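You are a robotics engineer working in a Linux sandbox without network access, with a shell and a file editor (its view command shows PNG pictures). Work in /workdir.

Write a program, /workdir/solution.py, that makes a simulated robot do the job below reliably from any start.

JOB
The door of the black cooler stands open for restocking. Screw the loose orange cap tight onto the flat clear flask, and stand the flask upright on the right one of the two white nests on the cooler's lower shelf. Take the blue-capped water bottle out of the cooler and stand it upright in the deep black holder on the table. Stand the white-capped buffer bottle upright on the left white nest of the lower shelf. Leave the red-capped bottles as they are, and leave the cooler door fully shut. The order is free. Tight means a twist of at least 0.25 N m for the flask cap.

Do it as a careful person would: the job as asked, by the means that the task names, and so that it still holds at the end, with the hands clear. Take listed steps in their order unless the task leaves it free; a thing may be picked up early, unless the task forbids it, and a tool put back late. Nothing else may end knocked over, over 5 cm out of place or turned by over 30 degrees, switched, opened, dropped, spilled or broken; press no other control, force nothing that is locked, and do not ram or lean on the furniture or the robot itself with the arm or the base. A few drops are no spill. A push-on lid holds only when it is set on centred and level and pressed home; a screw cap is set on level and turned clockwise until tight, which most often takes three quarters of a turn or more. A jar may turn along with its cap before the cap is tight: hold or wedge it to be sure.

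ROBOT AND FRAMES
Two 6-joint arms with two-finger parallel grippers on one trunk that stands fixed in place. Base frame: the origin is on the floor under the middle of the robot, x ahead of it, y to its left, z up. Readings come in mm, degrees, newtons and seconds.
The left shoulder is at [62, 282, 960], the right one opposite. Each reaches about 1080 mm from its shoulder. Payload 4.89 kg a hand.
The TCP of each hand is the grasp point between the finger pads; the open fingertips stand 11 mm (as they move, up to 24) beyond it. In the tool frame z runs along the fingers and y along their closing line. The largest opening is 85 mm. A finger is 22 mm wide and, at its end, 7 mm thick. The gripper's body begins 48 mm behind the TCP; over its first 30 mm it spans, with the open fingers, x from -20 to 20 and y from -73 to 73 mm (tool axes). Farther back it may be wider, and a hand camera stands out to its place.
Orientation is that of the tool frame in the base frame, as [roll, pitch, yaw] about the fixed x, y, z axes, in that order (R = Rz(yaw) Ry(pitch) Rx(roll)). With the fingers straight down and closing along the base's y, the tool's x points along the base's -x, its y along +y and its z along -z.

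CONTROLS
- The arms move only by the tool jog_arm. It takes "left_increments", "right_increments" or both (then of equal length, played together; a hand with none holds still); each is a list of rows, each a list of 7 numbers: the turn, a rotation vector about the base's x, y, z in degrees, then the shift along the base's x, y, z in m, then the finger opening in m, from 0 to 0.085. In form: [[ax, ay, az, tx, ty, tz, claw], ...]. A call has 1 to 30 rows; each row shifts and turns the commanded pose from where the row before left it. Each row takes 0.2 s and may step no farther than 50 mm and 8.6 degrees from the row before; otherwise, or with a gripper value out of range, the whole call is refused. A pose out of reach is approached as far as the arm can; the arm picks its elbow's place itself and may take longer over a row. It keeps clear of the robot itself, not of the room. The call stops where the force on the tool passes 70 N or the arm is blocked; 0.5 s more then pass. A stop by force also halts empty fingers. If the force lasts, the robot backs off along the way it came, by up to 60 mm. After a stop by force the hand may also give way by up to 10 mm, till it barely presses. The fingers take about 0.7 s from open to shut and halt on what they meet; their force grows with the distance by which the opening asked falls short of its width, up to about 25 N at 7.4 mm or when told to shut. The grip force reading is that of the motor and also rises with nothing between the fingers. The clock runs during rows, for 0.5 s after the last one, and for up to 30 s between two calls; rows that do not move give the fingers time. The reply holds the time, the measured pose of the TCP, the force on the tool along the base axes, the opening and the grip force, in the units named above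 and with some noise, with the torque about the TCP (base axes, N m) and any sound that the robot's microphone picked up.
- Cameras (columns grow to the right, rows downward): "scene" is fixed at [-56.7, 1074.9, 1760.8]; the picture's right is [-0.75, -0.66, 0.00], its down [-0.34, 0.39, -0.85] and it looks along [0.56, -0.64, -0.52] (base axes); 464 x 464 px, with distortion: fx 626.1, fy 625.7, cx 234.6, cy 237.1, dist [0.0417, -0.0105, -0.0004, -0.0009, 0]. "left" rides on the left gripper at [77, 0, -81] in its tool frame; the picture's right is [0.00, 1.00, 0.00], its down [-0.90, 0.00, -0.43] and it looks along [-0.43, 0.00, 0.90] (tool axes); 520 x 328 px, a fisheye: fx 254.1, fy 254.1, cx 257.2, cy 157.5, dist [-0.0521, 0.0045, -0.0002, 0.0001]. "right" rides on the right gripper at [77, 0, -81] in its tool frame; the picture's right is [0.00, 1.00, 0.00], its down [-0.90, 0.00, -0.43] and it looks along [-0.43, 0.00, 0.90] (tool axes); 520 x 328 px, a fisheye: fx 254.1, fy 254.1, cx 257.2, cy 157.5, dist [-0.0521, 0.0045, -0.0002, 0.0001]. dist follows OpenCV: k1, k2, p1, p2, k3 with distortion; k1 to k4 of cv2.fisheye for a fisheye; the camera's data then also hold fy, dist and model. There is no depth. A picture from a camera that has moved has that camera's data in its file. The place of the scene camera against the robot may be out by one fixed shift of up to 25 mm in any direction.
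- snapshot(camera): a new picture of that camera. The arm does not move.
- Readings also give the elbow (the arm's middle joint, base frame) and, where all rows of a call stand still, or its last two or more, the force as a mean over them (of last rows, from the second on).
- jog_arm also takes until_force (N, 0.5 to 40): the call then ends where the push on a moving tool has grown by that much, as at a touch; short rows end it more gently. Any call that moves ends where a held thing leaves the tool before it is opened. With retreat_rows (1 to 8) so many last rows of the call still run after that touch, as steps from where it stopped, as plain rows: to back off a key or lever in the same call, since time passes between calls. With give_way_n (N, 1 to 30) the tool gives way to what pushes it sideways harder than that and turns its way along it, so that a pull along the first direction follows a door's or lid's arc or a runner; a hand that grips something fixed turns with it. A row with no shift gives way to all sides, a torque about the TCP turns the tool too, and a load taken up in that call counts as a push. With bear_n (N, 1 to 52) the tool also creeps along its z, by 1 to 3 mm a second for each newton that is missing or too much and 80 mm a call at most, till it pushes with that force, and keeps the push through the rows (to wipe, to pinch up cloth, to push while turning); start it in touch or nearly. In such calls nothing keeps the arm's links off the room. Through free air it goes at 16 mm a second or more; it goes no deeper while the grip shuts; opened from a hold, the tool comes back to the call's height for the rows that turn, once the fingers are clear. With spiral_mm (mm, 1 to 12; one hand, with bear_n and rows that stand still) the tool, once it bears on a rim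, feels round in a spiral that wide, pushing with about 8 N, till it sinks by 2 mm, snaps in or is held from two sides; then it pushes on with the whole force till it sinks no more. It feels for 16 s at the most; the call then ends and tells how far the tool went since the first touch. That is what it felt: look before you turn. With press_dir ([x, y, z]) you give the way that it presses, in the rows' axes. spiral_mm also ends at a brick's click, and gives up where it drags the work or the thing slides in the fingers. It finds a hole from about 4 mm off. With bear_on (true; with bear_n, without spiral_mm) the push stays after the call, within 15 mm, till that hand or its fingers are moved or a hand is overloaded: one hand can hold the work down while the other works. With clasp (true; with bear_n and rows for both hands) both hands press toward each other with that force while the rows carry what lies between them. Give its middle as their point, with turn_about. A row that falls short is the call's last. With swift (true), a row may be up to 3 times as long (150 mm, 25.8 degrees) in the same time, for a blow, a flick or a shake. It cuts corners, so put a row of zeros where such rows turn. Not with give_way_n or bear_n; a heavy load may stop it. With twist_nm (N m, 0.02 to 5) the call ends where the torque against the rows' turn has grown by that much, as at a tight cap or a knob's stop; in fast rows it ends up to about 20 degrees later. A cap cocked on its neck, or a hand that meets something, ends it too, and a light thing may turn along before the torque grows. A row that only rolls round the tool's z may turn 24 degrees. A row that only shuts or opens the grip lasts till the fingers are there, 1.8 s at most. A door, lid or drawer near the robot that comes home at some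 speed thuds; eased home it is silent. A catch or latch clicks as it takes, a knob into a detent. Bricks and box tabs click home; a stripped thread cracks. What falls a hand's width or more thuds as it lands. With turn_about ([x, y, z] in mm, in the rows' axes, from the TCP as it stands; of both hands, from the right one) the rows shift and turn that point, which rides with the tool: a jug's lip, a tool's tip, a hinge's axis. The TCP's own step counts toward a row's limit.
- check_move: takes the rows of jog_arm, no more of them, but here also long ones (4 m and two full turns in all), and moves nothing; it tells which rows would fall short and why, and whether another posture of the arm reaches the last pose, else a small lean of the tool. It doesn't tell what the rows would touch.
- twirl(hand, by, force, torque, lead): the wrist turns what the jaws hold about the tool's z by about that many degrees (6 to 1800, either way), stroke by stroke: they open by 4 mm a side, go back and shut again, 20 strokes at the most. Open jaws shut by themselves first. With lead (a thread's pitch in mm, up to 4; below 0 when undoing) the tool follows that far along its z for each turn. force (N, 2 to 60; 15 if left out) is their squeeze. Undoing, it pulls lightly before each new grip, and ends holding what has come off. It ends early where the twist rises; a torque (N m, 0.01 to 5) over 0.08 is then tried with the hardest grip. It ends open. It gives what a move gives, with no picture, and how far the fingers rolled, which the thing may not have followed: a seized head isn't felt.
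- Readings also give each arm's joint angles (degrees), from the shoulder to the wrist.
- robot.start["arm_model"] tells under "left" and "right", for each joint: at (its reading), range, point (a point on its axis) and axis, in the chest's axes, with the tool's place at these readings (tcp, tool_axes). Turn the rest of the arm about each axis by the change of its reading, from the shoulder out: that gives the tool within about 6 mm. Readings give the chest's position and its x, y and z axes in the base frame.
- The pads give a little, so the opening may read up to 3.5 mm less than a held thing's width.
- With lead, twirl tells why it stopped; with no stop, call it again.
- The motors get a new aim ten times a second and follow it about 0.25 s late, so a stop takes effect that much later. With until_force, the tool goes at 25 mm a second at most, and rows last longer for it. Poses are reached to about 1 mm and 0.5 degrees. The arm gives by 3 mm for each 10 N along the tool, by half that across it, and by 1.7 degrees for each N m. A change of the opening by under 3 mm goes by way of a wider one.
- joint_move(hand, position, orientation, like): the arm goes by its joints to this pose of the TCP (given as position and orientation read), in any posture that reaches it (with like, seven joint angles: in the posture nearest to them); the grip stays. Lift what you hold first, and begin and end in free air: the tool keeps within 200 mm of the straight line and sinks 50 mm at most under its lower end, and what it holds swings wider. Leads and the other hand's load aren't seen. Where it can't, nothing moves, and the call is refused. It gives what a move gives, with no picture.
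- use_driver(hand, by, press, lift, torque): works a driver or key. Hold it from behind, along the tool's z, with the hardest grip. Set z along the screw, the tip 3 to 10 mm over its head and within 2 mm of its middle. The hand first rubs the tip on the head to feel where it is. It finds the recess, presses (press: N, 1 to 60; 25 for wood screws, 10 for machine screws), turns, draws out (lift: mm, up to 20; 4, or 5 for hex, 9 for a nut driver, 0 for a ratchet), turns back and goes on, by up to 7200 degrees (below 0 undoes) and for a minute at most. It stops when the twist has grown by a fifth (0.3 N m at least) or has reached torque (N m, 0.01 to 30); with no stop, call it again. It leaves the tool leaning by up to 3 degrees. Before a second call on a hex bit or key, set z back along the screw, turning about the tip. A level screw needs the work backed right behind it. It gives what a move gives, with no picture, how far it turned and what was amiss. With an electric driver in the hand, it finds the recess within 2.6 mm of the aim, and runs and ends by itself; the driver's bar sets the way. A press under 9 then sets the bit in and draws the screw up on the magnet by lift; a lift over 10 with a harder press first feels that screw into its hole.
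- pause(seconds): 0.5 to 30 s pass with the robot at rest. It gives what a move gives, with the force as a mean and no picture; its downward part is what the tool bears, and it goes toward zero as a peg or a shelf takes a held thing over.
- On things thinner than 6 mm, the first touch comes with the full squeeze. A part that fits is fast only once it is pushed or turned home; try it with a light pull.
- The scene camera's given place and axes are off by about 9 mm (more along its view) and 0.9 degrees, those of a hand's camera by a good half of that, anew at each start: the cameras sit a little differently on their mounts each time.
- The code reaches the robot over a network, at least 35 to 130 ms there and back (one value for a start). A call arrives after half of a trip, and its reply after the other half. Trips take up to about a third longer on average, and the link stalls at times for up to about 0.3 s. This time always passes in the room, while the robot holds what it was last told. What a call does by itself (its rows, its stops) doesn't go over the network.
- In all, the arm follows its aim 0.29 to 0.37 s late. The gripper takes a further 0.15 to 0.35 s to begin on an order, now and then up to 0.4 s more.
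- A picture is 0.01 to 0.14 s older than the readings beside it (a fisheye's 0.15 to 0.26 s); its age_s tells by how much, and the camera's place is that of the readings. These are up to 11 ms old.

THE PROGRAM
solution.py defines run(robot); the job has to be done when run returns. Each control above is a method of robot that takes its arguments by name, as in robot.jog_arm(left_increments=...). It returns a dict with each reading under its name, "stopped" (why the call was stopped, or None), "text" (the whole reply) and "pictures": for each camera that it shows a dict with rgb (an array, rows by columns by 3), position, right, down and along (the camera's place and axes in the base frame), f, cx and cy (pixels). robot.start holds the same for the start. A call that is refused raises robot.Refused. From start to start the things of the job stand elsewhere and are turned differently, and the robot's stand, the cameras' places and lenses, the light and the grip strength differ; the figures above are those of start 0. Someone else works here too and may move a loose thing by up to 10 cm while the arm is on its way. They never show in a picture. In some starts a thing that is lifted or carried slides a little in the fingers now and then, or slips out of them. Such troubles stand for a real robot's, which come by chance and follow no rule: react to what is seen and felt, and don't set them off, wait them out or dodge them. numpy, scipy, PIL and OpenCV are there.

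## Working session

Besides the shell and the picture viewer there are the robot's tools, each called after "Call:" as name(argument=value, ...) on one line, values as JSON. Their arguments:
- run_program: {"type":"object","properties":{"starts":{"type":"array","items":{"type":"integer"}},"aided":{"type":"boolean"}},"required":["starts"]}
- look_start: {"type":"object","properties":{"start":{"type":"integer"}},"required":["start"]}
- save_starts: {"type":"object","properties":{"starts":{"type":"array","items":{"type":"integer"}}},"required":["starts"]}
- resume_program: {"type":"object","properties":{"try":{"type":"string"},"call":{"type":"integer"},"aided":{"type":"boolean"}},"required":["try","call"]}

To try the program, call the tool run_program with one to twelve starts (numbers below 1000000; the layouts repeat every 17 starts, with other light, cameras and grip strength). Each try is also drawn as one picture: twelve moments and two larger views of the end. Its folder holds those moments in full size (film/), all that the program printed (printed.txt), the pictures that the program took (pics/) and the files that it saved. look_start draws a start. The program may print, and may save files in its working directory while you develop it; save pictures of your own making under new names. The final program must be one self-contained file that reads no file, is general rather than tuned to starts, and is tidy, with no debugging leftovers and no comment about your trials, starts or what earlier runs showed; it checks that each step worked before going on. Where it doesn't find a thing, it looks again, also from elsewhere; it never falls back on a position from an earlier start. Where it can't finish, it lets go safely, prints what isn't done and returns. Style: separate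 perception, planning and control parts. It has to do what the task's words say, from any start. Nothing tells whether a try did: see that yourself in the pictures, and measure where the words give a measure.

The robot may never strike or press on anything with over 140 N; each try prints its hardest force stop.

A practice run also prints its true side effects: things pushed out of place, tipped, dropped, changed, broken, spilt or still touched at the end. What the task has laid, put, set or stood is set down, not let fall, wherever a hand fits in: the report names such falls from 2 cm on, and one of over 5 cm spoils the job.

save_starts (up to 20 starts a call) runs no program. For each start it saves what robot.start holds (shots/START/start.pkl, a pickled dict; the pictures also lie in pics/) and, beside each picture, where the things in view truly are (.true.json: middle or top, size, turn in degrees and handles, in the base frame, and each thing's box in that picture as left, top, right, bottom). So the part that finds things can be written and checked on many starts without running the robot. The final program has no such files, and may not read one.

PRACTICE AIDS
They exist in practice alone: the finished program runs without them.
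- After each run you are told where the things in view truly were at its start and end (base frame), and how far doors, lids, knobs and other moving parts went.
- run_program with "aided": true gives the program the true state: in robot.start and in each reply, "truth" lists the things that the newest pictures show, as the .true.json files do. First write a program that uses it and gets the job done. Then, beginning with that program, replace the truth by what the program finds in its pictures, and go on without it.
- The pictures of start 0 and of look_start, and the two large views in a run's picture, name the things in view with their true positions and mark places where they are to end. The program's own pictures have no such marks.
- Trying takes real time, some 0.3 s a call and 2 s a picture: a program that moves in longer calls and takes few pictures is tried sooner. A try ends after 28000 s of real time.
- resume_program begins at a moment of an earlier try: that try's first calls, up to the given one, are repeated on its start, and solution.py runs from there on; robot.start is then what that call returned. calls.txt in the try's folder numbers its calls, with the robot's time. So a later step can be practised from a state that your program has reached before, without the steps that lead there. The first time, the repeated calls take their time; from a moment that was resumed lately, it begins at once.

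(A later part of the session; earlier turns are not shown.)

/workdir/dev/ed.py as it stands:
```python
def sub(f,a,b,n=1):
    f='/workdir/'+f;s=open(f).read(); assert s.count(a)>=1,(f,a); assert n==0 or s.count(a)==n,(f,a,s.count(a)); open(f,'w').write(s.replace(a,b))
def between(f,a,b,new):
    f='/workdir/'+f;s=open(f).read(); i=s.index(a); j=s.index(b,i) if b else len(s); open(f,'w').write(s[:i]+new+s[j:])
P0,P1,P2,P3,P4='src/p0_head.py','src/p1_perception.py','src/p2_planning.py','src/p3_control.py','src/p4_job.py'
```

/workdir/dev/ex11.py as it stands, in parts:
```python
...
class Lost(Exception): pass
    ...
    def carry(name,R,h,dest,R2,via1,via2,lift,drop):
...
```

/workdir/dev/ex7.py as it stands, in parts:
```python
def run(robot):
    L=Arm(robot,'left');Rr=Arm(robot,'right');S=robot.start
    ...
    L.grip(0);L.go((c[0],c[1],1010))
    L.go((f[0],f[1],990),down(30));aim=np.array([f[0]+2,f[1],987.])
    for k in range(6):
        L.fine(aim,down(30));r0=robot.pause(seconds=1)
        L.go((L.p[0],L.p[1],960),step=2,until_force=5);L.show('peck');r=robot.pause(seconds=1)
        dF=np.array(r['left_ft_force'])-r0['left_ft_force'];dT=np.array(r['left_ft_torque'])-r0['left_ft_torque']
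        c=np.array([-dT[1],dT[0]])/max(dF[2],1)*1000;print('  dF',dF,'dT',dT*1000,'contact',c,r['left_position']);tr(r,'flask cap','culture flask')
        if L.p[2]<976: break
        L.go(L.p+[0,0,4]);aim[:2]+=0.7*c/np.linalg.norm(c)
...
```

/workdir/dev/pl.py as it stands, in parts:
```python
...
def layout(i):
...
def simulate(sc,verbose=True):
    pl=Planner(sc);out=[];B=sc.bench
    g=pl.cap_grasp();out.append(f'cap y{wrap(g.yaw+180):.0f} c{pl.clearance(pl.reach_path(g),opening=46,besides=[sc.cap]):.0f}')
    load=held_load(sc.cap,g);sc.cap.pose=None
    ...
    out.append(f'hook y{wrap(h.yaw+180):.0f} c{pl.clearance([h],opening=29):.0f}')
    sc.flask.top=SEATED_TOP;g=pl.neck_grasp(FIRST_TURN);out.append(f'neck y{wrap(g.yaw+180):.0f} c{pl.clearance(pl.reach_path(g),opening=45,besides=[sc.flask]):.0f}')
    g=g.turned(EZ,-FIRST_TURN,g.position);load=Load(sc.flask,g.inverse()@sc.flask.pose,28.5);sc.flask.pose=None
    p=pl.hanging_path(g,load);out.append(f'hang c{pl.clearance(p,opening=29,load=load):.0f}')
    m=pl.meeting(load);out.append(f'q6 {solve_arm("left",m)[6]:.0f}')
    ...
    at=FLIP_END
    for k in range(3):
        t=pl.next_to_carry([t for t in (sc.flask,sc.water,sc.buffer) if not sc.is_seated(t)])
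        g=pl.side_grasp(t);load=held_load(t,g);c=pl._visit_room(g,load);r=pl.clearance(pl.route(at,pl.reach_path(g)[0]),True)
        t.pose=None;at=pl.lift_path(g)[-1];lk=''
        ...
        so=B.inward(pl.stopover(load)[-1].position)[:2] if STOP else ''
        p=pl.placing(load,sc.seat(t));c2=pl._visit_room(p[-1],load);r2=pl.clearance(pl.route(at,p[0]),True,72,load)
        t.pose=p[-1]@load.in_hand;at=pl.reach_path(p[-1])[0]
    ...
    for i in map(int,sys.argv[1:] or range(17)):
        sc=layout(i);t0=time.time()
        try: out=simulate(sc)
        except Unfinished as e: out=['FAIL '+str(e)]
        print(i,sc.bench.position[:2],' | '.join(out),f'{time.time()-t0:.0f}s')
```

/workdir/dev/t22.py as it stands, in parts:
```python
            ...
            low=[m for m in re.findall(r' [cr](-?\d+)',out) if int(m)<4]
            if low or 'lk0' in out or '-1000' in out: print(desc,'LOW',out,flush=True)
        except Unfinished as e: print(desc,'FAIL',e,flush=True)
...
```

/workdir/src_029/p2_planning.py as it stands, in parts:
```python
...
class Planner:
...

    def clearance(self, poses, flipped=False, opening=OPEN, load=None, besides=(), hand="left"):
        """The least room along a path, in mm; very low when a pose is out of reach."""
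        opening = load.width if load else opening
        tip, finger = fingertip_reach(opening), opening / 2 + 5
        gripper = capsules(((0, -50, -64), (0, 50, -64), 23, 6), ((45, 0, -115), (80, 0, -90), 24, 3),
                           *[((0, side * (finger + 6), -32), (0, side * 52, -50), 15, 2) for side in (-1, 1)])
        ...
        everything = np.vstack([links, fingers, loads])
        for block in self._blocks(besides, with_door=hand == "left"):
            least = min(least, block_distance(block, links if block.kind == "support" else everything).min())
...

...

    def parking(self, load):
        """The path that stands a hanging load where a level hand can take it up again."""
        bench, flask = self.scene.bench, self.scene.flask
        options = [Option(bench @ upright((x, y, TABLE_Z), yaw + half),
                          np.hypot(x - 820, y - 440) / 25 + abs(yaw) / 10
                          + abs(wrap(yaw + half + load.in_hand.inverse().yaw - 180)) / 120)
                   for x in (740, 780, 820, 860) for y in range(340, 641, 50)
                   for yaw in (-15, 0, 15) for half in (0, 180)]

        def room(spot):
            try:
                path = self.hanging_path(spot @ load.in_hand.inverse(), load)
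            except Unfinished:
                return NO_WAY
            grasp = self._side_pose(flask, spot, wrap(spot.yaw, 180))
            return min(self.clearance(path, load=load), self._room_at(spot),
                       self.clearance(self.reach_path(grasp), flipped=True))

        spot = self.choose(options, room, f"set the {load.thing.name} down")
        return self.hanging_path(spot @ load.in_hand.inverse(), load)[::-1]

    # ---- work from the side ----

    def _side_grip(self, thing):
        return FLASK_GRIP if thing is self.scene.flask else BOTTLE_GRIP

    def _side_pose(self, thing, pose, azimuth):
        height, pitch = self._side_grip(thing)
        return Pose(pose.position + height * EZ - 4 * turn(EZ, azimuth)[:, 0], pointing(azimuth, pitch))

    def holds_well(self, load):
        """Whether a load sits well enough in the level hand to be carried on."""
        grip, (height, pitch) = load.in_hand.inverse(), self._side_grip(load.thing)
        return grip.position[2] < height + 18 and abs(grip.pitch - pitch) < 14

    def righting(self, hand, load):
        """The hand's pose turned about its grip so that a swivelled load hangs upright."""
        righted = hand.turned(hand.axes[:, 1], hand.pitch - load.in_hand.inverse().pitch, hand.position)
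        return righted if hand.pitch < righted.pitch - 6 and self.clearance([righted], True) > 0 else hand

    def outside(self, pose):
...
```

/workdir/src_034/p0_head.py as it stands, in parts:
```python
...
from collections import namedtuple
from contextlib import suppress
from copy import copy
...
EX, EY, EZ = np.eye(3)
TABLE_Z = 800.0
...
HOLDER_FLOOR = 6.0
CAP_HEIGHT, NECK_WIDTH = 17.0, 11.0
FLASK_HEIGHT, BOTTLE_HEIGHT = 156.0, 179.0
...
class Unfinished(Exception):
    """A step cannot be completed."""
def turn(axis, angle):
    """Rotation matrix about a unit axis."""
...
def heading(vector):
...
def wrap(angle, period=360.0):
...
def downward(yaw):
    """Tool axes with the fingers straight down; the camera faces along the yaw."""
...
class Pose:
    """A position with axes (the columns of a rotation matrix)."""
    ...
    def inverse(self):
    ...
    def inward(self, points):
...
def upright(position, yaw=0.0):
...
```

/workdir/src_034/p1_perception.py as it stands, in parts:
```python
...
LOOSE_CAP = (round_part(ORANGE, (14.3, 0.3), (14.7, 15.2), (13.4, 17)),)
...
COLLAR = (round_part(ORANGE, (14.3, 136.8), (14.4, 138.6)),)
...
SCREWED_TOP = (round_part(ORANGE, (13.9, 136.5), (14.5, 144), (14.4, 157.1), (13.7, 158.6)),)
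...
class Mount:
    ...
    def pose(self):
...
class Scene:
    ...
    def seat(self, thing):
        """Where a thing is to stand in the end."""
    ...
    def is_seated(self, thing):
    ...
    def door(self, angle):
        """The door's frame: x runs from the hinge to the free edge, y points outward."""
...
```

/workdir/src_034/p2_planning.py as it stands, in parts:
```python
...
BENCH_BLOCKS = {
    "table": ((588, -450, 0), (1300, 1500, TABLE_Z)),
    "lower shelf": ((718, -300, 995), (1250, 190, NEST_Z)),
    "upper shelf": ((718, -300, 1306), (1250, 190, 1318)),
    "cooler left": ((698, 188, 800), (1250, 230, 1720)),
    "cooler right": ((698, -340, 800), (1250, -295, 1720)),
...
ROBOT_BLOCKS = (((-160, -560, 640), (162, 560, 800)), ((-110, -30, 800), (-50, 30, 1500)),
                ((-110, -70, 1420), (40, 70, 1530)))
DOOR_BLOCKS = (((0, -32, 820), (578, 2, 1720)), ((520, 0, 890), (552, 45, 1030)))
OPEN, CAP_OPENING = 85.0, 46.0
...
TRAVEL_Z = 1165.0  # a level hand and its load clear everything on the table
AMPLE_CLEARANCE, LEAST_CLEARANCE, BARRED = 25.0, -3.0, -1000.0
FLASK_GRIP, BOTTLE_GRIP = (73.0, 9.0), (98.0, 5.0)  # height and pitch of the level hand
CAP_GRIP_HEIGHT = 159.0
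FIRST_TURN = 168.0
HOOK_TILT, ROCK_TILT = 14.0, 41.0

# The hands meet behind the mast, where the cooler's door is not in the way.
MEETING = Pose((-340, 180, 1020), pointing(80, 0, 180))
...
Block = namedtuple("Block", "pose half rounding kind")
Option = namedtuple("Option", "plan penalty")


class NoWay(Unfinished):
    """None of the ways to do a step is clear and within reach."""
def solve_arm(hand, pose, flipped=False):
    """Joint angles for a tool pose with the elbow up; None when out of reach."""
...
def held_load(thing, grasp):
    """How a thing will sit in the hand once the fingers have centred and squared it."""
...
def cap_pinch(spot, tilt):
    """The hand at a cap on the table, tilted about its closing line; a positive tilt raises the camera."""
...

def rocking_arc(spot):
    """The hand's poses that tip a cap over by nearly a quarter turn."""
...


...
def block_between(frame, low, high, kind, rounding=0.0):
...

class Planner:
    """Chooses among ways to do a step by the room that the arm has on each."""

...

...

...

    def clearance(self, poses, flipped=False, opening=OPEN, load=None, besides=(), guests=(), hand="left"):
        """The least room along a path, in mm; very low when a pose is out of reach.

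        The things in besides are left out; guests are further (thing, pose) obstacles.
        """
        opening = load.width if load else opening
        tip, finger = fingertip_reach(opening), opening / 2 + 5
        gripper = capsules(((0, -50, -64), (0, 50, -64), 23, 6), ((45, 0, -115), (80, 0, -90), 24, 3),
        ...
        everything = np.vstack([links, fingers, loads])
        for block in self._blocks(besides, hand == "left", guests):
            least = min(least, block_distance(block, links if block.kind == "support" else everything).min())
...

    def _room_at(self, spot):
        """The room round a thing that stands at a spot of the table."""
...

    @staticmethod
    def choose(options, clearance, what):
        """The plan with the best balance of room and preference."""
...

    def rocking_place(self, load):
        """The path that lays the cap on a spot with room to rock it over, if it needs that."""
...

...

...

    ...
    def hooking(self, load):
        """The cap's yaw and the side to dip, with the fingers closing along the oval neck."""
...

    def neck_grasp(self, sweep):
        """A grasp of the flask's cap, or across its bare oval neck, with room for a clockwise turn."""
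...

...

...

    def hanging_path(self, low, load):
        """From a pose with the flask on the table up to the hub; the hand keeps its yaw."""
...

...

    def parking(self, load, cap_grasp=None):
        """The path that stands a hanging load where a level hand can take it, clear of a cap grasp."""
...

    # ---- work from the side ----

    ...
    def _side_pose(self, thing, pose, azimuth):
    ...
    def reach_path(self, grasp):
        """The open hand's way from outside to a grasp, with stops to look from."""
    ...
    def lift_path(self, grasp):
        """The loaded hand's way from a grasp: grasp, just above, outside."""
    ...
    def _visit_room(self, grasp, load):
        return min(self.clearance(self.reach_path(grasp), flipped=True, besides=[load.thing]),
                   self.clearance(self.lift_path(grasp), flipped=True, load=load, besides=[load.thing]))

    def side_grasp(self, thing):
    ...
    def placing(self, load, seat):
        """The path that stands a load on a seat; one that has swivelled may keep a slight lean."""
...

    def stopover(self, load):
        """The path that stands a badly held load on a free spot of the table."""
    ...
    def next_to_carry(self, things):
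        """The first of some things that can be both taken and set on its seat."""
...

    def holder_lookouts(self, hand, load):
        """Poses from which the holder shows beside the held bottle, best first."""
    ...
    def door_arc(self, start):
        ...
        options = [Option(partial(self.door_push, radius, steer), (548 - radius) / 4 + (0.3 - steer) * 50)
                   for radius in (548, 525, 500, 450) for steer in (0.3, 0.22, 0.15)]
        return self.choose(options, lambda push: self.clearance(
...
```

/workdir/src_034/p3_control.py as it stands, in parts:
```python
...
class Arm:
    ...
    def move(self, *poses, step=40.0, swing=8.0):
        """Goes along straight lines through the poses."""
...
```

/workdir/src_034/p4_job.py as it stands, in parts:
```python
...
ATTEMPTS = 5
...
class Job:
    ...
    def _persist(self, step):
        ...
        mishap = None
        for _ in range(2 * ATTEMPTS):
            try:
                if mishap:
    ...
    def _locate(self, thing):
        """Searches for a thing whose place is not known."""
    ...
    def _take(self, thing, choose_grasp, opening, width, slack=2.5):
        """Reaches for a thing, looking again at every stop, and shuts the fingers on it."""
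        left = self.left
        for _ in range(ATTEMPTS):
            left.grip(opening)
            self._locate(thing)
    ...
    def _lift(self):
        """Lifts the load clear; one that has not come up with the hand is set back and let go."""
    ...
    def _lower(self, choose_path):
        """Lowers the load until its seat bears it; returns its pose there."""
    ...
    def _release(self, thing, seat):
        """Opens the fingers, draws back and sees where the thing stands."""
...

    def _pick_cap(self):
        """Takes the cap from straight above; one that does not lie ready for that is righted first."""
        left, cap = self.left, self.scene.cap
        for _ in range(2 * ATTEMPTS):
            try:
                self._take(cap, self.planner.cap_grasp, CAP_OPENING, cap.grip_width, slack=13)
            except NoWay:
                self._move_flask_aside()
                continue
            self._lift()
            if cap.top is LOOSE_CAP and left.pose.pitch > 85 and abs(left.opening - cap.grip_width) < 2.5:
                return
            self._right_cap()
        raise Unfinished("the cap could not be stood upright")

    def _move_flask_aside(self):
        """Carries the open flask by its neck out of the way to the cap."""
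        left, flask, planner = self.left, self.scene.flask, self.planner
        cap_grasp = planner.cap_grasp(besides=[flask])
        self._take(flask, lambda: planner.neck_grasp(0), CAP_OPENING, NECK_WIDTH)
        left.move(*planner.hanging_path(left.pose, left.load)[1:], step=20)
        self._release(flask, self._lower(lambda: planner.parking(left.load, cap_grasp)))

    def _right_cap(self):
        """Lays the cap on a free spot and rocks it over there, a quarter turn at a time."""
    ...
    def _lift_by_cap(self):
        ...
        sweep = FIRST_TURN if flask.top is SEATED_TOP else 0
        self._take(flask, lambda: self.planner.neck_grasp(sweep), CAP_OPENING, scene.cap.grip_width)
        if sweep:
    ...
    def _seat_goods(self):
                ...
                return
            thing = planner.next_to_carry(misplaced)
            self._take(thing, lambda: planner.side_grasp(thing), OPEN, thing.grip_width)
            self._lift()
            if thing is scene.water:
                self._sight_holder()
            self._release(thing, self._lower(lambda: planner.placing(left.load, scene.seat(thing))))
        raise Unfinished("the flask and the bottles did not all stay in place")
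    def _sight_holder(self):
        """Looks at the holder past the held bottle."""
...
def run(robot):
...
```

```bash
cd /workdir/dev; cat > e40.py <<'E'
from ed import *
sub(P0,"from contextlib import suppress","from contextlib import contextmanager, suppress")
sub(P0,"CAP_HEIGHT, NECK_WIDTH = 17.0, 11.0","CAP_HEIGHT = 17.0\nNECK_WIDTHS = (11.0, 24.4)  # the neck is oval")
sub(P2,"AMPLE_CLEARANCE, LEAST_CLEARANCE, BARRED = 25.0, -3.0, -1000.0","AMPLE_CLEARANCE, FAIR_CLEARANCE, LEAST_CLEARANCE, BARRED = 25.0, 5.0, -3.0, -1000.0")
sub(P2,"CAP_GRIP_HEIGHT = 159.0\n","CAP_GRIP_HEIGHT, NECK_GRIP_HEIGHT = 159.0, 146.0\n")
sub(P2,"HOOK_TILT, ROCK_TILT = 14.0, 41.0\n","HOOK_TILT, ROCK_TILT = 14.0, 41.0\nPINCH_TILTS = (0, -15, 15, -28, 28, -ROCK_TILT, ROCK_TILT)\n")
sub(P2,'''def rocking_arc(spot):''','''def is_ready(cap, grasp):
    """Whether a cap taken by a grasp can go onto the flask as it is."""
    return cap.top is LOOSE_CAP and grasp.pitch > 85


def rocking_arc(spot):''')
between(P2,"class Planner:","    def clearance(self",'''@contextmanager
def supposing(thing, pose):
    """Lets plans be made as if a thing stood at a pose."""
    known, thing.pose = thing.pose, pose
    try:
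        yield
    finally:
        thing.pose = known


class Planner:
    """Chooses among ways to do a step by the room that the arm has on each."""

    def __init__(self, scene, least_room=LEAST_CLEARANCE):
        self.scene, self.least_room = scene, least_room

    # ---- clearance ----

    def _blocks(self, besides, with_door):
        scene, origin = self.scene, Pose((0, 0, 0))
        blocks = [block_between(scene.bench, *corners, "support" if index < 2 else "wall")
                  for index, corners in enumerate(BENCH_BLOCKS.values())]
        blocks += [block_between(origin, *corners, "wall") for corners in ROBOT_BLOCKS]
        if with_door:
            blocks += [block_between(scene.door(scene.door_angle), *c, "wall") for c in DOOR_BLOCKS]
        return blocks + [block_between(thing.pose, (-length / 2, -width / 2, 0), (length / 2, width / 2, height),
                                       "support" if thing is scene.holder else "wall", rounding)
                         for thing in scene.things if thing.pose is not None and thing not in besides
                         for length, width, height, rounding in thing.blocks]

''')
sub(P2,'''besides=(), guests=(), hand="left"):
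        """The least room along a path, in mm; very low when a pose is out of reach.

        The things in besides are left out; guests are further (thing, pose) obstacles.
        """
        opening = load.width if load else opening
''','''besides=(), hand="left"):
        """The least room along a path, in mm, from all but the things in besides; very low if out of reach."""
        if load:
            opening, besides = load.width, [load.thing, *besides]
''')
sub(P2,'hand == "left", guests):','hand == "left"):')
between(P2,"    @staticmethod\n    def choose","    def rocking_place",'''    def choose(self, options, clearance, what):
        """The plan with the best balance of room and preference."""
        best, best_score = None, -np.inf
        for plan, penalty in sorted(options, key=lambda option: option.penalty):
            if AMPLE_CLEARANCE - penalty <= best_score:
                break
            room = BARRED
            with suppress(NoWay):
                room = min(clearance(plan), AMPLE_CLEARANCE)
            if room >= self.least_room and room - penalty > best_score:
                best, best_score = plan, room - penalty
        if best is None:
            raise NoWay(f"there is no clear way to {what}")
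        return best

    def room_ahead(self, plan_steps, *arguments):
        """Grades the room for later steps, which a method of the planner works out."""
        for needed, grade in ((FAIR_CLEARANCE, AMPLE_CLEARANCE), (LEAST_CLEARANCE, FAIR_CLEARANCE)):
            with suppress(NoWay):
                plan_steps(Planner(self.scene, needed), *arguments)
                return grade
        return BARRED

    # ---- work from above ----

    def cap_grasp(self):
        """A grasp of the cap, from straight above and across its round side where there is room for that."""
        cap = self.scene.cap
        swings = range(0, 360, 15)
        spots = [cap.pose @ upright((0, 0, 0), swing) for swing in swings]
        options = [Option(cap_pinch(spot, tilt), abs(wrap(spot.yaw)) / 60 + abs(tilt) / 4 + 18 * bool(tilt)
                          + 30 * (cap.oblong and swing % 180 > 0))
                   for spot, swing in zip(spots, swings) for tilt in PINCH_TILTS]
        return self.choose(options, lambda grasp: self._pinch_room(cap, grasp), "pick up the cap")

    def _pinch_room(self, thing, grasp):
        return self.clearance(self.reach_path(grasp)[::-1], opening=CAP_OPENING, besides=[thing])

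''')
between(P2,"    def neck_grasp(self, sweep)","    def hanging_path",'''    def turning_grasp(self, sweep):
        """A grasp of the cap on the flask with room for a clockwise turn."""
        flask = self.scene.flask
        position = flask.pose.position + CAP_GRIP_HEIGHT * EZ

        def room(grasp):
            path = [grasp.turned(EZ, -angle, position) for angle in np.linspace(0, sweep, 5)]
            rolls = [solve_arm("left", pose) for pose in (path[0], path[-1])]
            if any(roll is None for roll in rolls) or rolls[0][6] < rolls[1][6] - 1:
                return BARRED
            return self.clearance(path, opening=CAP_OPENING, besides=[flask])

        options = [Option(Pose(position, downward(yaw)), abs(wrap(yaw - 30)) / 60) for yaw in range(-60, 181, 15)]
        return self.choose(options, room, "take the flask by its cap")

    def neck_grasp(self):
        """A grasp across the open flask's neck; a tilt of the hand gives more reach."""
        flask = self.scene.flask
        options = [Option(Pose(flask.pose.position + NECK_GRIP_HEIGHT * EZ, downward(yaw) @ turn(EY, tilt))
                          @ Pose(-14 * EZ), abs(wrap(yaw)) / 60 + abs(tilt) / 4 + 8 * (quarter % 2))
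                   for quarter, yaw in enumerate(flask.pose.yaw + np.arange(0, 360, 90)) for tilt in PINCH_TILTS]

        def room(grasp):
            self.hanging_path(grasp, held_load(flask, grasp))
            return self._pinch_room(flask, grasp)

        return self.choose(options, room, "take the flask by its neck")

''')
between(P2,"    def parking(self","    # ---- work from the side",'''    def parking(self, load):
        """The path that stands a hanging load on the table, if possible with room for the next steps."""
        options = [Option(self.scene.bench @ upright((x, y, TABLE_Z), yaw + half),
                          np.hypot(x - 820, y - 440) / 25 + abs(yaw) / 10
                          + abs(wrap(yaw + half + load.in_hand.inverse().yaw - 180)) / 120)
                   for x in (740, 780, 820, 860) for y in range(340, 641, 50)
                   for yaw in (-15, 0, 15) for half in (0, 180)]

        def room(spot):
            if self._room_at(spot) < 0:
                return BARRED
            path = self.hanging_path(spot @ load.in_hand.inverse(), load)
            free = min(self.clearance(path, load=load), self._room_at(spot))
            with supposing(load.thing, spot):
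                return min(free, max(self._room_to_go_on(load.thing), LEAST_CLEARANCE))

        with supposing(load.thing, None):
            spot = self.choose(options, room, f"set the {load.thing.name} down")
        return self.hanging_path(spot @ load.in_hand.inverse(), load)[::-1]

    def _room_to_go_on(self, parked):
        if parked.top is SCREWED_TOP:
            return self._side_room(parked, self.side_grasp(parked))
        return self.room_ahead(Planner.plan_capping) if parked.top is COLLAR else AMPLE_CLEARANCE

    def plan_capping(self):
        """Works out all steps from taking the cap to lifting the flask by it."""
        cap, flask = self.scene.cap, self.scene.flask
        grasp = self.cap_grasp()
        first, level = held_load(cap, grasp), held_load(cap, cap_pinch(cap.pose, 0))
        with supposing(cap, None):
            self.hooking(level)
            turning = self.turning_grasp(FIRST_TURN)
            turned = turning.turned(EZ, -FIRST_TURN, turning.position)
            self.hanging_path(turned, held_load(flask, turned))
            if not is_ready(cap, grasp):
                self.rocking_place(first)

    def flask_should_move(self):
        """Whether the capping lacks room or reach that it would have with the flask elsewhere."""
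        flask, room = self.scene.flask, self.room_ahead(Planner.plan_capping)
        if room < AMPLE_CLEARANCE:
            with suppress(NoWay):
                with supposing(flask, None):
                    self.cap_grasp()
                load = held_load(flask, self.neck_grasp())
                with supposing(flask, self.parking(load)[-1] @ load.in_hand):
                    return self.room_ahead(Planner.plan_capping) > room
        return False

''')
sub(P2,'''        return min(self.clearance(self.reach_path(grasp), flipped=True, besides=[load.thing]),
                   self.clearance(self.lift_path(grasp), flipped=True, load=load, besides=[load.thing]))
''','''        return min(self.clearance(self.reach_path(grasp), flipped=True, besides=[load.thing]),
                   self.clearance(self.lift_path(grasp), flipped=True, load=load))
''')
sub(P2,"return self._side_room(parked, self.side_grasp(parked))","return self.clearance(self.reach_path(self._side_pose(parked, parked.pose, wrap(parked.pose.yaw, 180))),\n                                  flipped=True, besides=[parked])")
between(P2,"    def stopover(self","    def holder_lookouts",'''    def _free_spots(self):
        spots = [Option(self.scene.bench @ Pose((x, y, TABLE_Z)), np.hypot(x - 760, y - 460) / 30)
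                 for x in range(680, 890, 40) for y in range(320, 661, 40)]
        return [option for option in spots if self._room_at(option.plan) > 10]

    def stopover(self, load):
        """The path that stands a badly held load on a free spot of the table."""
        def room(spot):
            return min(self._room_at(spot) - 10, self._visit_room(self.placing(load, spot)[-1], load))

        return self.placing(load, self.choose(self._free_spots(), room, f"stand the {load.thing.name} on the table"))

    def _direct_carries(self, things):
        return [Carry(thing, None, [other for other in things if other is not thing]) for thing in things]

    def plan_carrying(self, carry):
        """Works out a carry and, in some order, those that are left after it."""
        load = held_load(carry.thing, self.side_grasp(carry.thing))
        low = self.placing(load, carry.spot or self.scene.seat(carry.thing))[-1]
        with supposing(carry.thing, low @ load.in_hand):
            for following in self._direct_carries(carry.left_over):
                with suppress(NoWay):
                    return self.plan_carrying(following)
        if carry.left_over:
            raise NoWay(f"the {carry.thing.name} would be in the way")

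    def next_carry(self, things):
        """The carry to begin with; a thing that would be walled in is first moved to a free spot."""
        options = [Option(carry, 0) for carry in self._direct_carries(things)]
        options += [Option(Carry(thing, spot, things), AMPLE_CLEARANCE + penalty)
                    for spot, penalty in self._free_spots() for thing in things]
        options += [Option(Carry(thing, None, []), 3 * AMPLE_CLEARANCE) for thing in things]
        return self.choose(options, partial(self.room_ahead, Planner.plan_carrying), "carry the things to their seats")

''')
sub(P2,'''Option = namedtuple("Option", "plan penalty")
''','''Option = namedtuple("Option", "plan penalty")
Carry = namedtuple("Carry", "thing spot left_over")  # without a spot, the thing goes to its seat
''')
sub(P2,"for steer in (0.3, 0.22, 0.15)]","for steer in (0.3, 0.22, 0.15, 0.07, 0.0)]")
between(P4,"    def _pick_cap","    def _right_cap",'''    def _pick_cap(self):
        """Takes the cap from straight above; one that does not lie ready for that is righted first."""
        left, cap = self.left, self.scene.cap
        for _ in range(2 * ATTEMPTS):
            self._locate(cap)
            self._locate(self.scene.flask)
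            if self.planner.flask_should_move():
                self._move_flask()
            self._take(cap, self.planner.cap_grasp, CAP_OPENING, cap.grip_width, slack=13)
            self._lift()
            if is_ready(cap, left.pose) and abs(left.opening - cap.grip_width) < 2.5:
                return
            self._right_cap()
        raise Unfinished("the cap could not be stood upright")

    def _move_flask(self):
        """Carries the open flask by its neck to a spot with room for the capping."""
        left, flask, planner = self.left, self.scene.flask, self.planner
        self._take(flask, planner.neck_grasp, CAP_OPENING, np.mean(NECK_WIDTHS), slack=np.ptp(NECK_WIDTHS) / 2 + 3)
        left.move(*planner.hanging_path(left.pose, left.load)[1:], step=20)
        self._release(flask, self._lower(lambda: planner.parking(left.load)))

''')
sub(P4,"self.planner.neck_grasp(sweep)","self.planner.turning_grasp(sweep)")
sub(P4,'''        for _ in range(ATTEMPTS):
            for thing in (scene.holder, *goods):''','''        for _ in range(2 * ATTEMPTS):
            for thing in (scene.holder, *goods):''')
sub(P4,"thing = planner.next_to_carry(misplaced)","thing, spot, _ = planner.next_carry(misplaced)")
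sub(P4,'''            if thing is scene.water:
                self._sight_holder()
            self._release(thing, self._lower(lambda: planner.placing(left.load, scene.seat(thing))))''','''            if thing is scene.water and not spot:
                self._sight_holder()
            self._release(thing, self._lower(lambda: planner.placing(left.load, spot or scene.seat(thing))))''')
E
python3 e40.py
python3 - <<'E'
s=open('/workdir/dev/pl.py').read()
s=s.replace("""    g=pl.cap_grasp();out""","""    t0=time.time()
    if pl.flask_should_move():
        g=pl.neck_grasp();load=held_load(sc.flask,g);p=pl.parking(load);sc.flask.pose=p[-1]@load.in_hand
        out.append(f'MOVE pitch{g.pitch:.0f} q{wrap(heading(load.in_hand.inverse().axes[:,1]),180):.0f} c{pl.clearance(p,load=load):.0f} to{B.inward(sc.flask.pose.position)[:2]} t{time.time()-t0:.0f}')
    g=pl.cap_grasp();out""")
s=s.replace("f'cap y{","f'cap p{g.pitch:.0f} y{")
s=s.replace("pl.neck_grasp(FIRST_TURN)","pl.turning_grasp(FIRST_TURN)").replace("sc.flask.pose=None\n    p=pl.hanging","sc.flask.pose=None;sc.flask.top=SCREWED_TOP\n    p=pl.hanging")
s=s.replace("""    for k in range(3):
        t=pl.next_to_carry([t for t in (sc.flask,sc.water,sc.buffer) if not sc.is_seated(t)])
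""","""    for k in range(6):
        todo=[t for t in (sc.flask,sc.water,sc.buffer) if not sc.is_seated(t)]
        if not todo: break
        t0=time.time();t,spot,_=pl.next_carry(todo)
        if spot: out.append(f'RELOC {B.inward(spot.position)[:2]} t{time.time()-t0:.0f}')
""").replace("p=pl.placing(load,sc.seat(t))","p=pl.placing(load,spot or sc.seat(t))")
open('/workdir/dev/pl.py','w').write(s)
s=open('/workdir/dev/t22.py').read().replace("or '-1000' in out","or '-1000' in out or 'MOVE' in out or 'RELOC' in out");open('/workdir/dev/t22.py','w').write(s)
E
python3 pl.py | cut -c1-400
```

```text
0 [0. 0.] cap p90 y0 c23 | hook y-67 c45 | neck y30 c63 | hang c54 | q6 51 | park [860. 490.] y15 h-71 | fla a15 c20 r77 > a-12 c21 r40 d0 so | wat a-5 c27 r39 lk15[-189. -210.  150.] > a0 c40 r80 d0 so | buf a0 c42 r43 > a-6 c26 r50 d0 so | aside 77 door (548, 0.3) | look 81 74 90 43 / 89 92 86 42 84 92 / 92 90 90 12s
1 [0. 0.] cap p90 y-45 c15 | hook y2 c45 | neck y30 c92 | hang c41 | q6 -18 | park [820. 440.] y0 h25 | fla a4 c18 r77 > a-12 c21 r40 d0 so | wat a-5 c27 r39 lk15[-189. -210.  150.] > a0 c40 r64 d0 so | buf a0 c71 r71 > a-6 c26 r56 d0 so | aside 77 door (548, 0.3) | look 81 74 90 43 / 89 92 86 42 84 92 / 92 90 90 15s
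2 [0. 0.] cap p90 y-60 c12 | hook y87 c45 | neck y30 c92 | hang c54 | q6 77 | park [860. 490.] y15 h-45 | fla a15 c27 r77 > a-12 c21 r40 d0 so | wat a-5 c27 r39 lk16[-189. -210.  150.] > a0 c40 r71 d0 so | buf a0 c34 r34 > a-6 c26 r41 d0 so | aside 77 door (548, 0.3) | look 81 74 90 43 / 89 92 86 42 84 92 / 92 90 90 5s
3 [ 0. 50.] cap p90 y15 c26 | hook y25 c45 | neck y30 c48 | hang c48 | q6 139 | park [780. 340.] y0 h2 | fla a0 c28 r56 > a-12 c26 r37 d0 so | wat a0 c28 r40 lk10[-189. -210.  150.] > a0 c40 r84 d0 so | buf a35 c17 r65 > a-9 c27 r20 d0 so | aside 76 door (548, 0.3) | look 78 72 91 44 / 89 92 92 51 90 92 / 92 90 90 5s
4 [50. 50.] cap p90 y-90 c10 | hook y-87 c45 | neck y30 c56 | hang c47 | q6 71 | park [860. 440.] y0 h-66 | fla a0 c23 r77 > a-12 c27 r42 d0 so | wat a-10 c28 r41 lk17[-189. -210.  150.] > a0 c40 r54 d0 so | buf a20 c32 r88 > a-12 c26 r32 d0 so | aside 73 door (548, 0.3) | look 80 74 92 45 / 89 92 92 47 88 92 / 92 90 90 4s
5 [0. 0.] cap p90 y-30 c12 | hook y-4 c45 | neck y30 c92 | hang c54 | q6 -12 | park [860. 540.] y15 h46 | fla a15 c21 r77 > a-12 c21 r40 d0 so | wat a-5 c27 r39 lk14[-189. -210.  150.] > a0 c40 r88 d0 so | buf a25 c29 r55 > a-6 c26 r29 d0 so | aside 77 door (548, 0.3) | look 81 74 90 43 / 89 92 86 42 84 92 / 92 90 90 11s
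6 [ 0. 50.] cap p90 y-45 c33 | hook y-62 c45 | neck y30 c84 | hang c50 | q6 46 | park [820. 490.] y15 h-76 | fla a15 c21 r77 > a-9 c13 r19 d0 so | wat a-10 c29 r18 lk12[-189. -210.  150.] > a0 c40 r75 d0 so | buf a0 c34 r35 > a-9 c27 r34 d0 so | aside 76 door (548, 0.3) | look 78 72 91 44 / 89 92 92 51 90 92 / 92 90 90 12s
7 [-50.  50.] cap p90 y-75 c7 | hook y-16 c45 | neck y30 c92 | hang c44 | q6 0 | park [860. 490.] y-0 h43 | fla a-0 c23 r71 > a-12 c23 r39 d0 so | wat a-5 c31 r39 lk7[-189. -210.  150.] > a0 c40 r86 d0 so | buf a45 c24 r83 > a-6 c30 r25 d0 so | aside 77 door (500, 0.3) | look 75 69 91 43 / 89 92 92 55 92 92 / 92 90 76 6s
8 [0. 0.] cap p90 y120 c21 | hook y-54 c44 | neck y30 c44 | hang c44 | q6 38 | park [820. 440.] y0 h81 | fla a0 c7 r77 > a-12 c21 r40 d0 so | wat a-5 c27 r39 lk14[-189. -210.  150.] > a0 c40 r88 d0 so | buf a10 c29 r86 > a-6 c26 r29 d0 so | aside 77 door (548, 0.3) | look 81 74 90 43 / 89 92 86 42 84 92 / 92 90 90 15s
9 [50.  0.] cap p90 y0 c23 | hook y0 c37 | neck y30 c37 | hang c37 | q6 -16 | park [820. 440.] y-15 h12 | fla a-15 c16 r47 > a-12 c24 r20 d0 so | wat a0 c27 r40 lk15[-189. -210.  150.] > a0 c40 r88 d0 so | buf a0 c39 r39 > a-6 c29 r56 d0 so | aside 77 door (548, 0.22) | look 82 76 91 44 / 89 92 81 40 83 92 / 92 90 90 9s
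10 [0. 0.] cap p90 y45 c25 | hook y49 c45 | neck y30 c74 | hang c47 | q6 115 | park [820. 490.] y0 h-22 | fla a0 c25 r77 > a-12 c21 r34 d0 so | wat a-5 c28 r39 lk15[-189. -210.  150.] > a0 c40 r77 d0 so | buf a20 c31 r49 > a-6 c26 r34 d0 so | aside 77 door (548, 0.3) | look 81 74 90 43 / 89 92 86 42 84 92 / 92 90 90 3s
11 [0. 0.] cap p90 y0 c32 | hook y81 c28 | neck y30 c49 | hang c49 | q6 83 | park [860. 340.] y0 h-54 | fla a0 c24 r38 > a-9 c13 r18 d0 so | wat a-10 c42 r17 lk11[-189. -210.  150.] > a0 c40 r86 d0 so | buf a20 c14 r84 > a-6 c26 r14 d0 so | aside 77 door (548, 0.3) | look 81 74 90 43 / 89 92 86 42 84 92 / 92 90 90 8s
12 [0. 0.] cap p90 y150 c7 | hook y-6 c45 | neck y30 c86 | hang c24 | q6 -10 | park [820. 440.] y0 h33 | fla a0 c15 r77 > a-12 c21 r40 d0 so | wat a-5 c27 r39 lk15[-189. -210.  150.] > a0 c40 r72 d0 so | buf a10 c28 r87 > a-6 c26 r28 d0 so | aside 77 door (548, 0.3) | look 81 74 90 43 / 89 92 86 42 84 92 / 92 90 90 8s
13 [0. 0.] cap p90 y-60 c11 | hook y23 c45 | neck y30 c92 | hang c54 | q6 141 | park [860. 340.] y0 h4 | fla a0 c23 r38 > a-12 c21 r30 d0 so | wat a-5 c27 r39 lk11[-189. -210.  150.] > a0 c32 r86 d0 so | buf a0 c26 r74 > a-6 c26 r56 d0 so | aside 77 door (548, 0.3) | look 81 74 90 43 / 89 92 86 42 84 92 / 92 90 90 8s
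14 [0. 0.] cap p90 y0 c23 | hook y-19 c35 | neck y30 c35 | hang c35 | q6 3 | park [860. 490.] y-0 h46 | fla a-0 c21 r56 > a-12 c21 r33 d0 so | wat a-10 c33 r39 lk14[-189. -210.  150.] > a0 c40 r88 d0 so | buf a5 c35 r39 > a-6 c26 r48 d0 so | aside 77 door (548, 0.3) | look 81 74 90 43 / 89 92 86 42 84 92 / 92 90 90 8s
15 [0. 0.] cap p90 y0 c34 | hook y89 c39 | neck y30 c60 | hang c54 | q6 75 | park [820. 490.] y0 h-62 | fla a0 c19 r77 > a-12 c21 r34 d0 so | wat a0 c10 r39 lk14[-189. -210.  150.] > a0 c40 r87 d0 so | buf a15 c29 r54 > a-6 c26 r29 d0 so | aside 77 door (548, 0.3) | look 81 74 90 43 / 89 92 86 42 84 92 / 92 90 90 14s
16 [0. 0.] cap p90 y0 c29 | hook y19 c24 | neck y30 c24 | hang c24 | q6 145 | park [860. 340.] y0 h8 | fla a4 c24 r25 > a-12 c21 r27 d0 so | wat a0 c17 r39 lk11[-189. -210.  150.] > a0 c40 r87 d0 so | buf a25 c16 r84 > a-6 c26 r24 d0 so | aside 77 door (548, 0.3) | look 81 74 90 43 / 89 92 86 42 84 92 / 92 90 90 10s
```

```bash
cd /workdir/dev; export OMP_NUM_THREADS=1; (timeout 1700 python3 t22.py 1 60 > /tmp/a1.txt &  timeout 1700 python3 t22.py 2 60 > /tmp/a2.txt; wait); grep -H FAIL /tmp/a?.txt; tail -n1 /tmp/a?.txt | cut -c1-100; grep -h -E "MOVE|RELOC" /tmp/a?.txt | sed 's/| aside.*//; s/lk[0-9]*\[[^]]*\]//; s/ d0 so//g' | cut -c1-420
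```

```text
Still running in the background as job /tmp/bash_jobs.1000/b9c44b60e8d3 (pid 7227).
```

```bash
cut -c1-60 /tmp/a1.txt | tail -3; cut -c1-60 /tmp/a2.txt | tail -3; grep -H FAIL /tmp/a?.txt; grep -h -E "MOVE|RELOC" /tmp/a?.txt | sed 's/| aside.*//; s/lk[0-9]*\[[^]]*\]//; s/ d0 so//g' | cut -c1-400
```

```text
49 B[0. 0.] f[869. 359.]38 b[766. 563.] h[679. 471.] w[838. 
50 B[50.  0.] f[883. 441.]145 b[764. 636.] h[709. 414.] w[82
done
54 B[50.  0.] f[869. 328.]158 b[770. 641.] h[713. 459.] w[80
57 B[ 50. -50.] f[877. 329.]-164 b[777. 636.] h[726. 372.] w
58 B[  0. -50.] f[885. 368.]124 b[790. 667.] h[685. 466.] w[
7 B[50.  0.] f[859. 318.]62 b[800. 657.] h[721. 427.] w[787.  13.] LOW MOVE pitch75 q-0 c51 to[860. 390.] t27 | cap p90 y-30 c24 | hook y-90 c45 | neck y30 c58 | hang c49 | q6 74 | park [860. 340.] y0 h-63 | fla a0 c18 r38 > a-12 c24 r30 | wat a-10 c31 r40  > a0 c40 r88 | buf a40 c23 r84 > a-6 c29 r26 
8 B[50.  0.] f[883. 323.]117 b[665. 596.] h[679. 432.] w[783.  -5.] LOW MOVE pitch75 q-90 c61 to[820. 390.] t38 | cap p90 y30 c28 | hook y90 c45 | neck y30 c75 | hang c50 | q6 74 | park [860. 340.] y0 h-63 | fla a0 c23 r38 > a-9 c18 r19 | wat a-10 c38 r18  > a0 c40 r87 | buf a0 c49 r54 > a-6 c29 r49 
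21 B[50. 50.] f[895. 336.]4 b[661. 642.] h[676. 346.] w[773. -16.] LOW MOVE pitch49 q-90 c61 to[820. 390.] t10 | cap p90 y30 c28 | hook y-90 c45 | neck y30 c69 | hang c51 | q6 74 | park [820. 490.] y0 h-63 | fla a0 c36 r77 > a-9 c7 r19 | wat a-10 c37 r19  > a0 c40 r66 | buf a20 c26 r57 > a-12 c26 r29 
27 B[ 50. -50.] f[881. 421.]150 b[756. 639.] h[667. 329.] w[775.  23.] LOW MOVE pitch75 q-90 c40 to[780. 440.] t3 | cap p90 y-105 c18 | hook y90 c45 | neck y30 c92 | hang c54 | q6 74 | park [860. 440.] y0 h-63 | fla a0 c28 r77 > a-30 c7 r46 | wat a-10 c36 r85  > a0 c40 r53 | buf a35 c26 r85 > a-3 c30 r26 
33 B[50.  0.] f[878. 353.]149 b[728. 586.] h[668. 400.] w[796.   6.] LOW MOVE pitch75 q-90 c61 to[820. 390.] t29 | cap p90 y30 c23 | hook y90 c45 | neck y30 c75 | hang c50 | q6 74 | park [860. 490.] y15 h-48 | fla a15 c11 r77 > a-12 c24 r41 | wat a-5 c32 r40  > a0 c40 r88 | buf a0 c50 r59 > a-6 c29 r50 
41 B[50.  0.] f[842. 439.]128 b[675. 567.] h[724. 349.] w[823.  -9.] LOW MOVE pitch90 q-90 c48 to[860. 390.] t123 | cap p90 y-45 c29 | hook y90 c45 | neck y30 c58 | hang c49 | q6 74 | park [820. 440.] y0 h-63 | fla a0 c17 r77 > a-12 c24 r41 | wat a0 c20 r40  > a0 c40 r58 | buf a0 c68 r81 > a-6 c29 r56 
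50 B[50.  0.] f[883. 441.]145 b[764. 636.] h[709. 414.] w[825.   0.] LOW MOVE pitch75 q-90 c58 to[860. 390.] t9 | cap p90 y-30 c24 | hook y90 c45 | neck y30 c58 | hang c49 | q6 74 | park [860. 490.] y0 h-63 | fla a0 c14 r52 > a-12 c24 r32 | wat a0 c20 r40  > a0 c40 r88 | buf a35 c33 r87 > a-6 c29 r33 
8 B[-50.  50.] f[801. 355.]-176 b[784. 560.] h[659. 477.] w[801.  -9.] LOW cap p90 y105 c11 | hook y-86 c36 | neck y30 c36 | hang c36 | q6 71 | park [860. 390.] y15 h-52 | RELOC [680. 600.] t158 | buf a5 c29 r77 > a0 c29 r31 d649 so | fla a15 c31 r29 > a-12 c19 r40 | wat a-10 c24 r39  > a0 c31 r82 | buf a0 c19 r29 > a-6 c30 r47 
16 B[50.  0.] f[895. 336.]6 b[757. 612.] h[724. 439.] w[832. -19.] LOW MOVE pitch75 q-90 c31 to[860. 340.] t12 | cap p90 y0 c25 | hook y-90 c32 | neck y30 c32 | hang c32 | q6 74 | park [860. 340.] y0 h-63 | fla a0 c18 r38 > a-12 c24 r30 | wat a-5 c14 r40  > a0 c40 r88 | buf a20 c25 r86 > a-6 c29 r25 
17 B[ 50. -50.] f[820. 324.]119 b[808. 547.] h[714. 438.] w[834. -11.] LOW cap p75 y105 c9 | hook y29 c8 | neck y30 c23 | hang c23 | q6 136 | park [860. 340.] y0 h-2 | RELOC [680. 560.] t73 | buf a15 c31 r77 > a0 c47 r30 d612 so | fla a0 c19 r38 > a-30 c7 r30 | wat a-5 c8 r77  > a12 c26 r91 | buf a0 c35 r83 > a-3 c30 r56 
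21 B[  0. -50.] f[860. 449.]167 b[813. 578.] h[700. 393.] w[786. -22.] LOW MOVE pitch90 q-90 c58 to[860. 390.] t27 | cap p90 y135 c9 | hook y90 c45 | neck y30 c81 | hang c54 | q6 74 | park [820. 440.] y0 h-63 | fla a0 c6 r77 > a-12 c2 r39 | wat a-10 c30 r38  > a0 c40 r87 | buf a20 c26 r90 > a-3 c28 r29 
34 B[50.  0.] f[831. 433.]-107 b[780. 628.] h[703. 431.] w[822.  19.] LOW MOVE pitch90 q-90 c48 to[860. 390.] t24 | cap p90 y-30 c24 | hook y90 c45 | neck y30 c58 | hang c49 | q6 74 | park [860. 340.] y0 h-63 | fla a0 c22 r38 > a-12 c24 r30 | wat a5 c21 r40  > a0 c40 r88 | buf a30 c23 r86 > a-6 c29 r23 
46 B[-50.  50.] f[857. 316.]96 b[660. 672.] h[658. 435.] w[824.   2.] LOW MOVE pitch75 q-90 c61 to[820. 390.] t31 | cap p90 y30 c28 | hook y90 c45 | neck y30 c67 | hang c44 | q6 74 | park [860. 340.] y0 h-63 | fla a0 c28 r38 > a-12 c23 r30 | wat a0 c22 r39  > a0 c32 r83 | buf a55 c21 r67 > a-6 c30 r27 
49 B[50. 50.] f[887. 319.]-15 b[701. 659.] h[707. 406.] w[781.   9.] LOW MOVE pitch75 q-90 c58 to[860. 390.] t6 | cap p90 y-45 c34 | hook y-90 c45 | neck y30 c58 | hang c50 | q6 74 | park [860. 540.] y15 h-48 | fla a15 c24 r77 > a-12 c29 r42 | wat a-10 c45 r41  > a0 c40 r87 | buf a25 c24 r50 > a-12 c26 r26 
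52 B[50. 50.] f[822. 315.]158 b[666. 658.] h[693. 334.] w[785. -12.] LOW MOVE pitch75 q-90 c58 to[860. 390.] t16 | cap p90 y-45 c34 | hook y90 c45 | neck y30 c58 | hang c50 | q6 74 | park [820. 490.] y0 h-63 | fla a0 c36 r77 > a-9 c14 r19 | wat a-10 c41 r19  > a0 c40 r51 | buf a40 c29 r82 > a-12 c26 r34 
53 B[-50.   0.] f[876. 365.]-129 b[805. 614.] h[660. 476.] w[817.  -3.] LOW cap p90 y-15 c28 | hook y-39 c45 | neck y30 c52 | hang c52 | q6 23 | park [860. 390.] y15 h81 | RELOC [880. 480.] t120 | wat a0 c19 r58  > a-6 c8 r22 d220 so | fla a15 c8 r38 > a-12 c18 r39 | buf a30 c29 r38 > a-3 c29 r37 | wat a0 c28 r64 lk4[-150. -240.  150.] > a0 c31 r83 
54 B[50.  0.] f[869. 328.]158 b[770. 641.] h[713. 459.] w[803.  16.] LOW MOVE pitch75 q-90 c58 to[860. 390.] t5 | cap p90 y-45 c27 | hook y90 c45 | neck y30 c58 | hang c49 | q6 74 | park [860. 340.] y-0 h-63 | fla a-0 c24 r38 > a-12 c24 r30 | wat a0 c31 r40  > a0 c40 r87 | buf a30 c16 r85 > a-6 c29 r16 
57 B[ 50. -50.] f[877. 329.]-164 b[777. 636.] h[726. 372.] w[805.  14.] LOW MOVE pitch75 q0 c58 to[740. 490.] t55 | cap p90 y-150 c30 | hook y-90 c45 | neck y30 c55 | hang c54 | q6 74 | park [820. 490.] y0 h-63 | fla a0 c22 r68 > a-30 c7 r30 | wat a0 c25 r67  > a0 c40 r72 | buf a35 c27 r84 > a-3 c30 r27 
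```

```bash
cd /workdir/dev; export OMP_NUM_THREADS=1; sleep 45; tail -n1 /tmp/a2.txt | cut -c1-50; python3 -c "
import cProfile,pstats
from pl import *
cProfile.run('simulate(layout(1))','/tmp/p')
pstats.Stats('/tmp/p').sort_stats('cumtime').print_stats(22)
" | cut -c1-150 | tail -32
```

```text
done
Tue Dec 22 03:04:20 2026    /tmp/p

         8224081 function calls (8223915 primitive calls) in 27.309 seconds

   Ordered by: cumulative time
   List reduced from 253 to 22 due to restriction <22>

   ncalls  tottime  percall  cumtime  percall filename:lineno(function)
        1    0.000    0.000   27.327   27.327 {built-in method builtins.exec}
        1    0.000    0.000   27.327   27.327 <string>:1(<module>)
        1    0.002    0.002   27.326   27.326 /workdir/dev/pl.py:18(simulate)
     1645    1.350    0.001   26.246    0.016 <string>:895(clearance)
   170/20    0.033    0.000   25.843    1.292 <string>:935(choose)
        1    0.002    0.002   22.593   22.593 <string>:1054(parking)
      168    0.006    0.000   22.550    0.134 <string>:1062(room)
      141    0.018    0.000   19.404    0.138 <string>:1037(hanging_path)
     1255    0.017    0.000   19.316    0.015 <string>:1045(<lambda>)
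    46234    0.754    0.000    7.795    0.000 <string>:847(capsules)
   161572    3.279    0.000    4.678    0.000 <string>:42(turn)
    24729    1.859    0.000    4.377    0.000 <string>:857(block_distance)
    14563    1.509    0.000    4.289    0.000 <string>:759(solve_arm)
    13841    1.009    0.000    3.400    0.000 <string>:784(arm_frames)
   279811    2.724    0.000    2.724    0.000 {method 'reduce' of 'numpy.ufunc' objects}
       82    0.002    0.000    2.141    0.026 <string>:1150(_visit_room)
     1645    0.261    0.000    1.832    0.001 <string>:828(straight_path)
        4    0.000    0.000    1.702    0.426 <string>:950(room_ahead)
        3    0.000    0.000    1.545    0.515 <string>:1199(next_carry)
       62    0.001    0.000    1.333    0.022 <string>:1074(_room_to_go_on)
```

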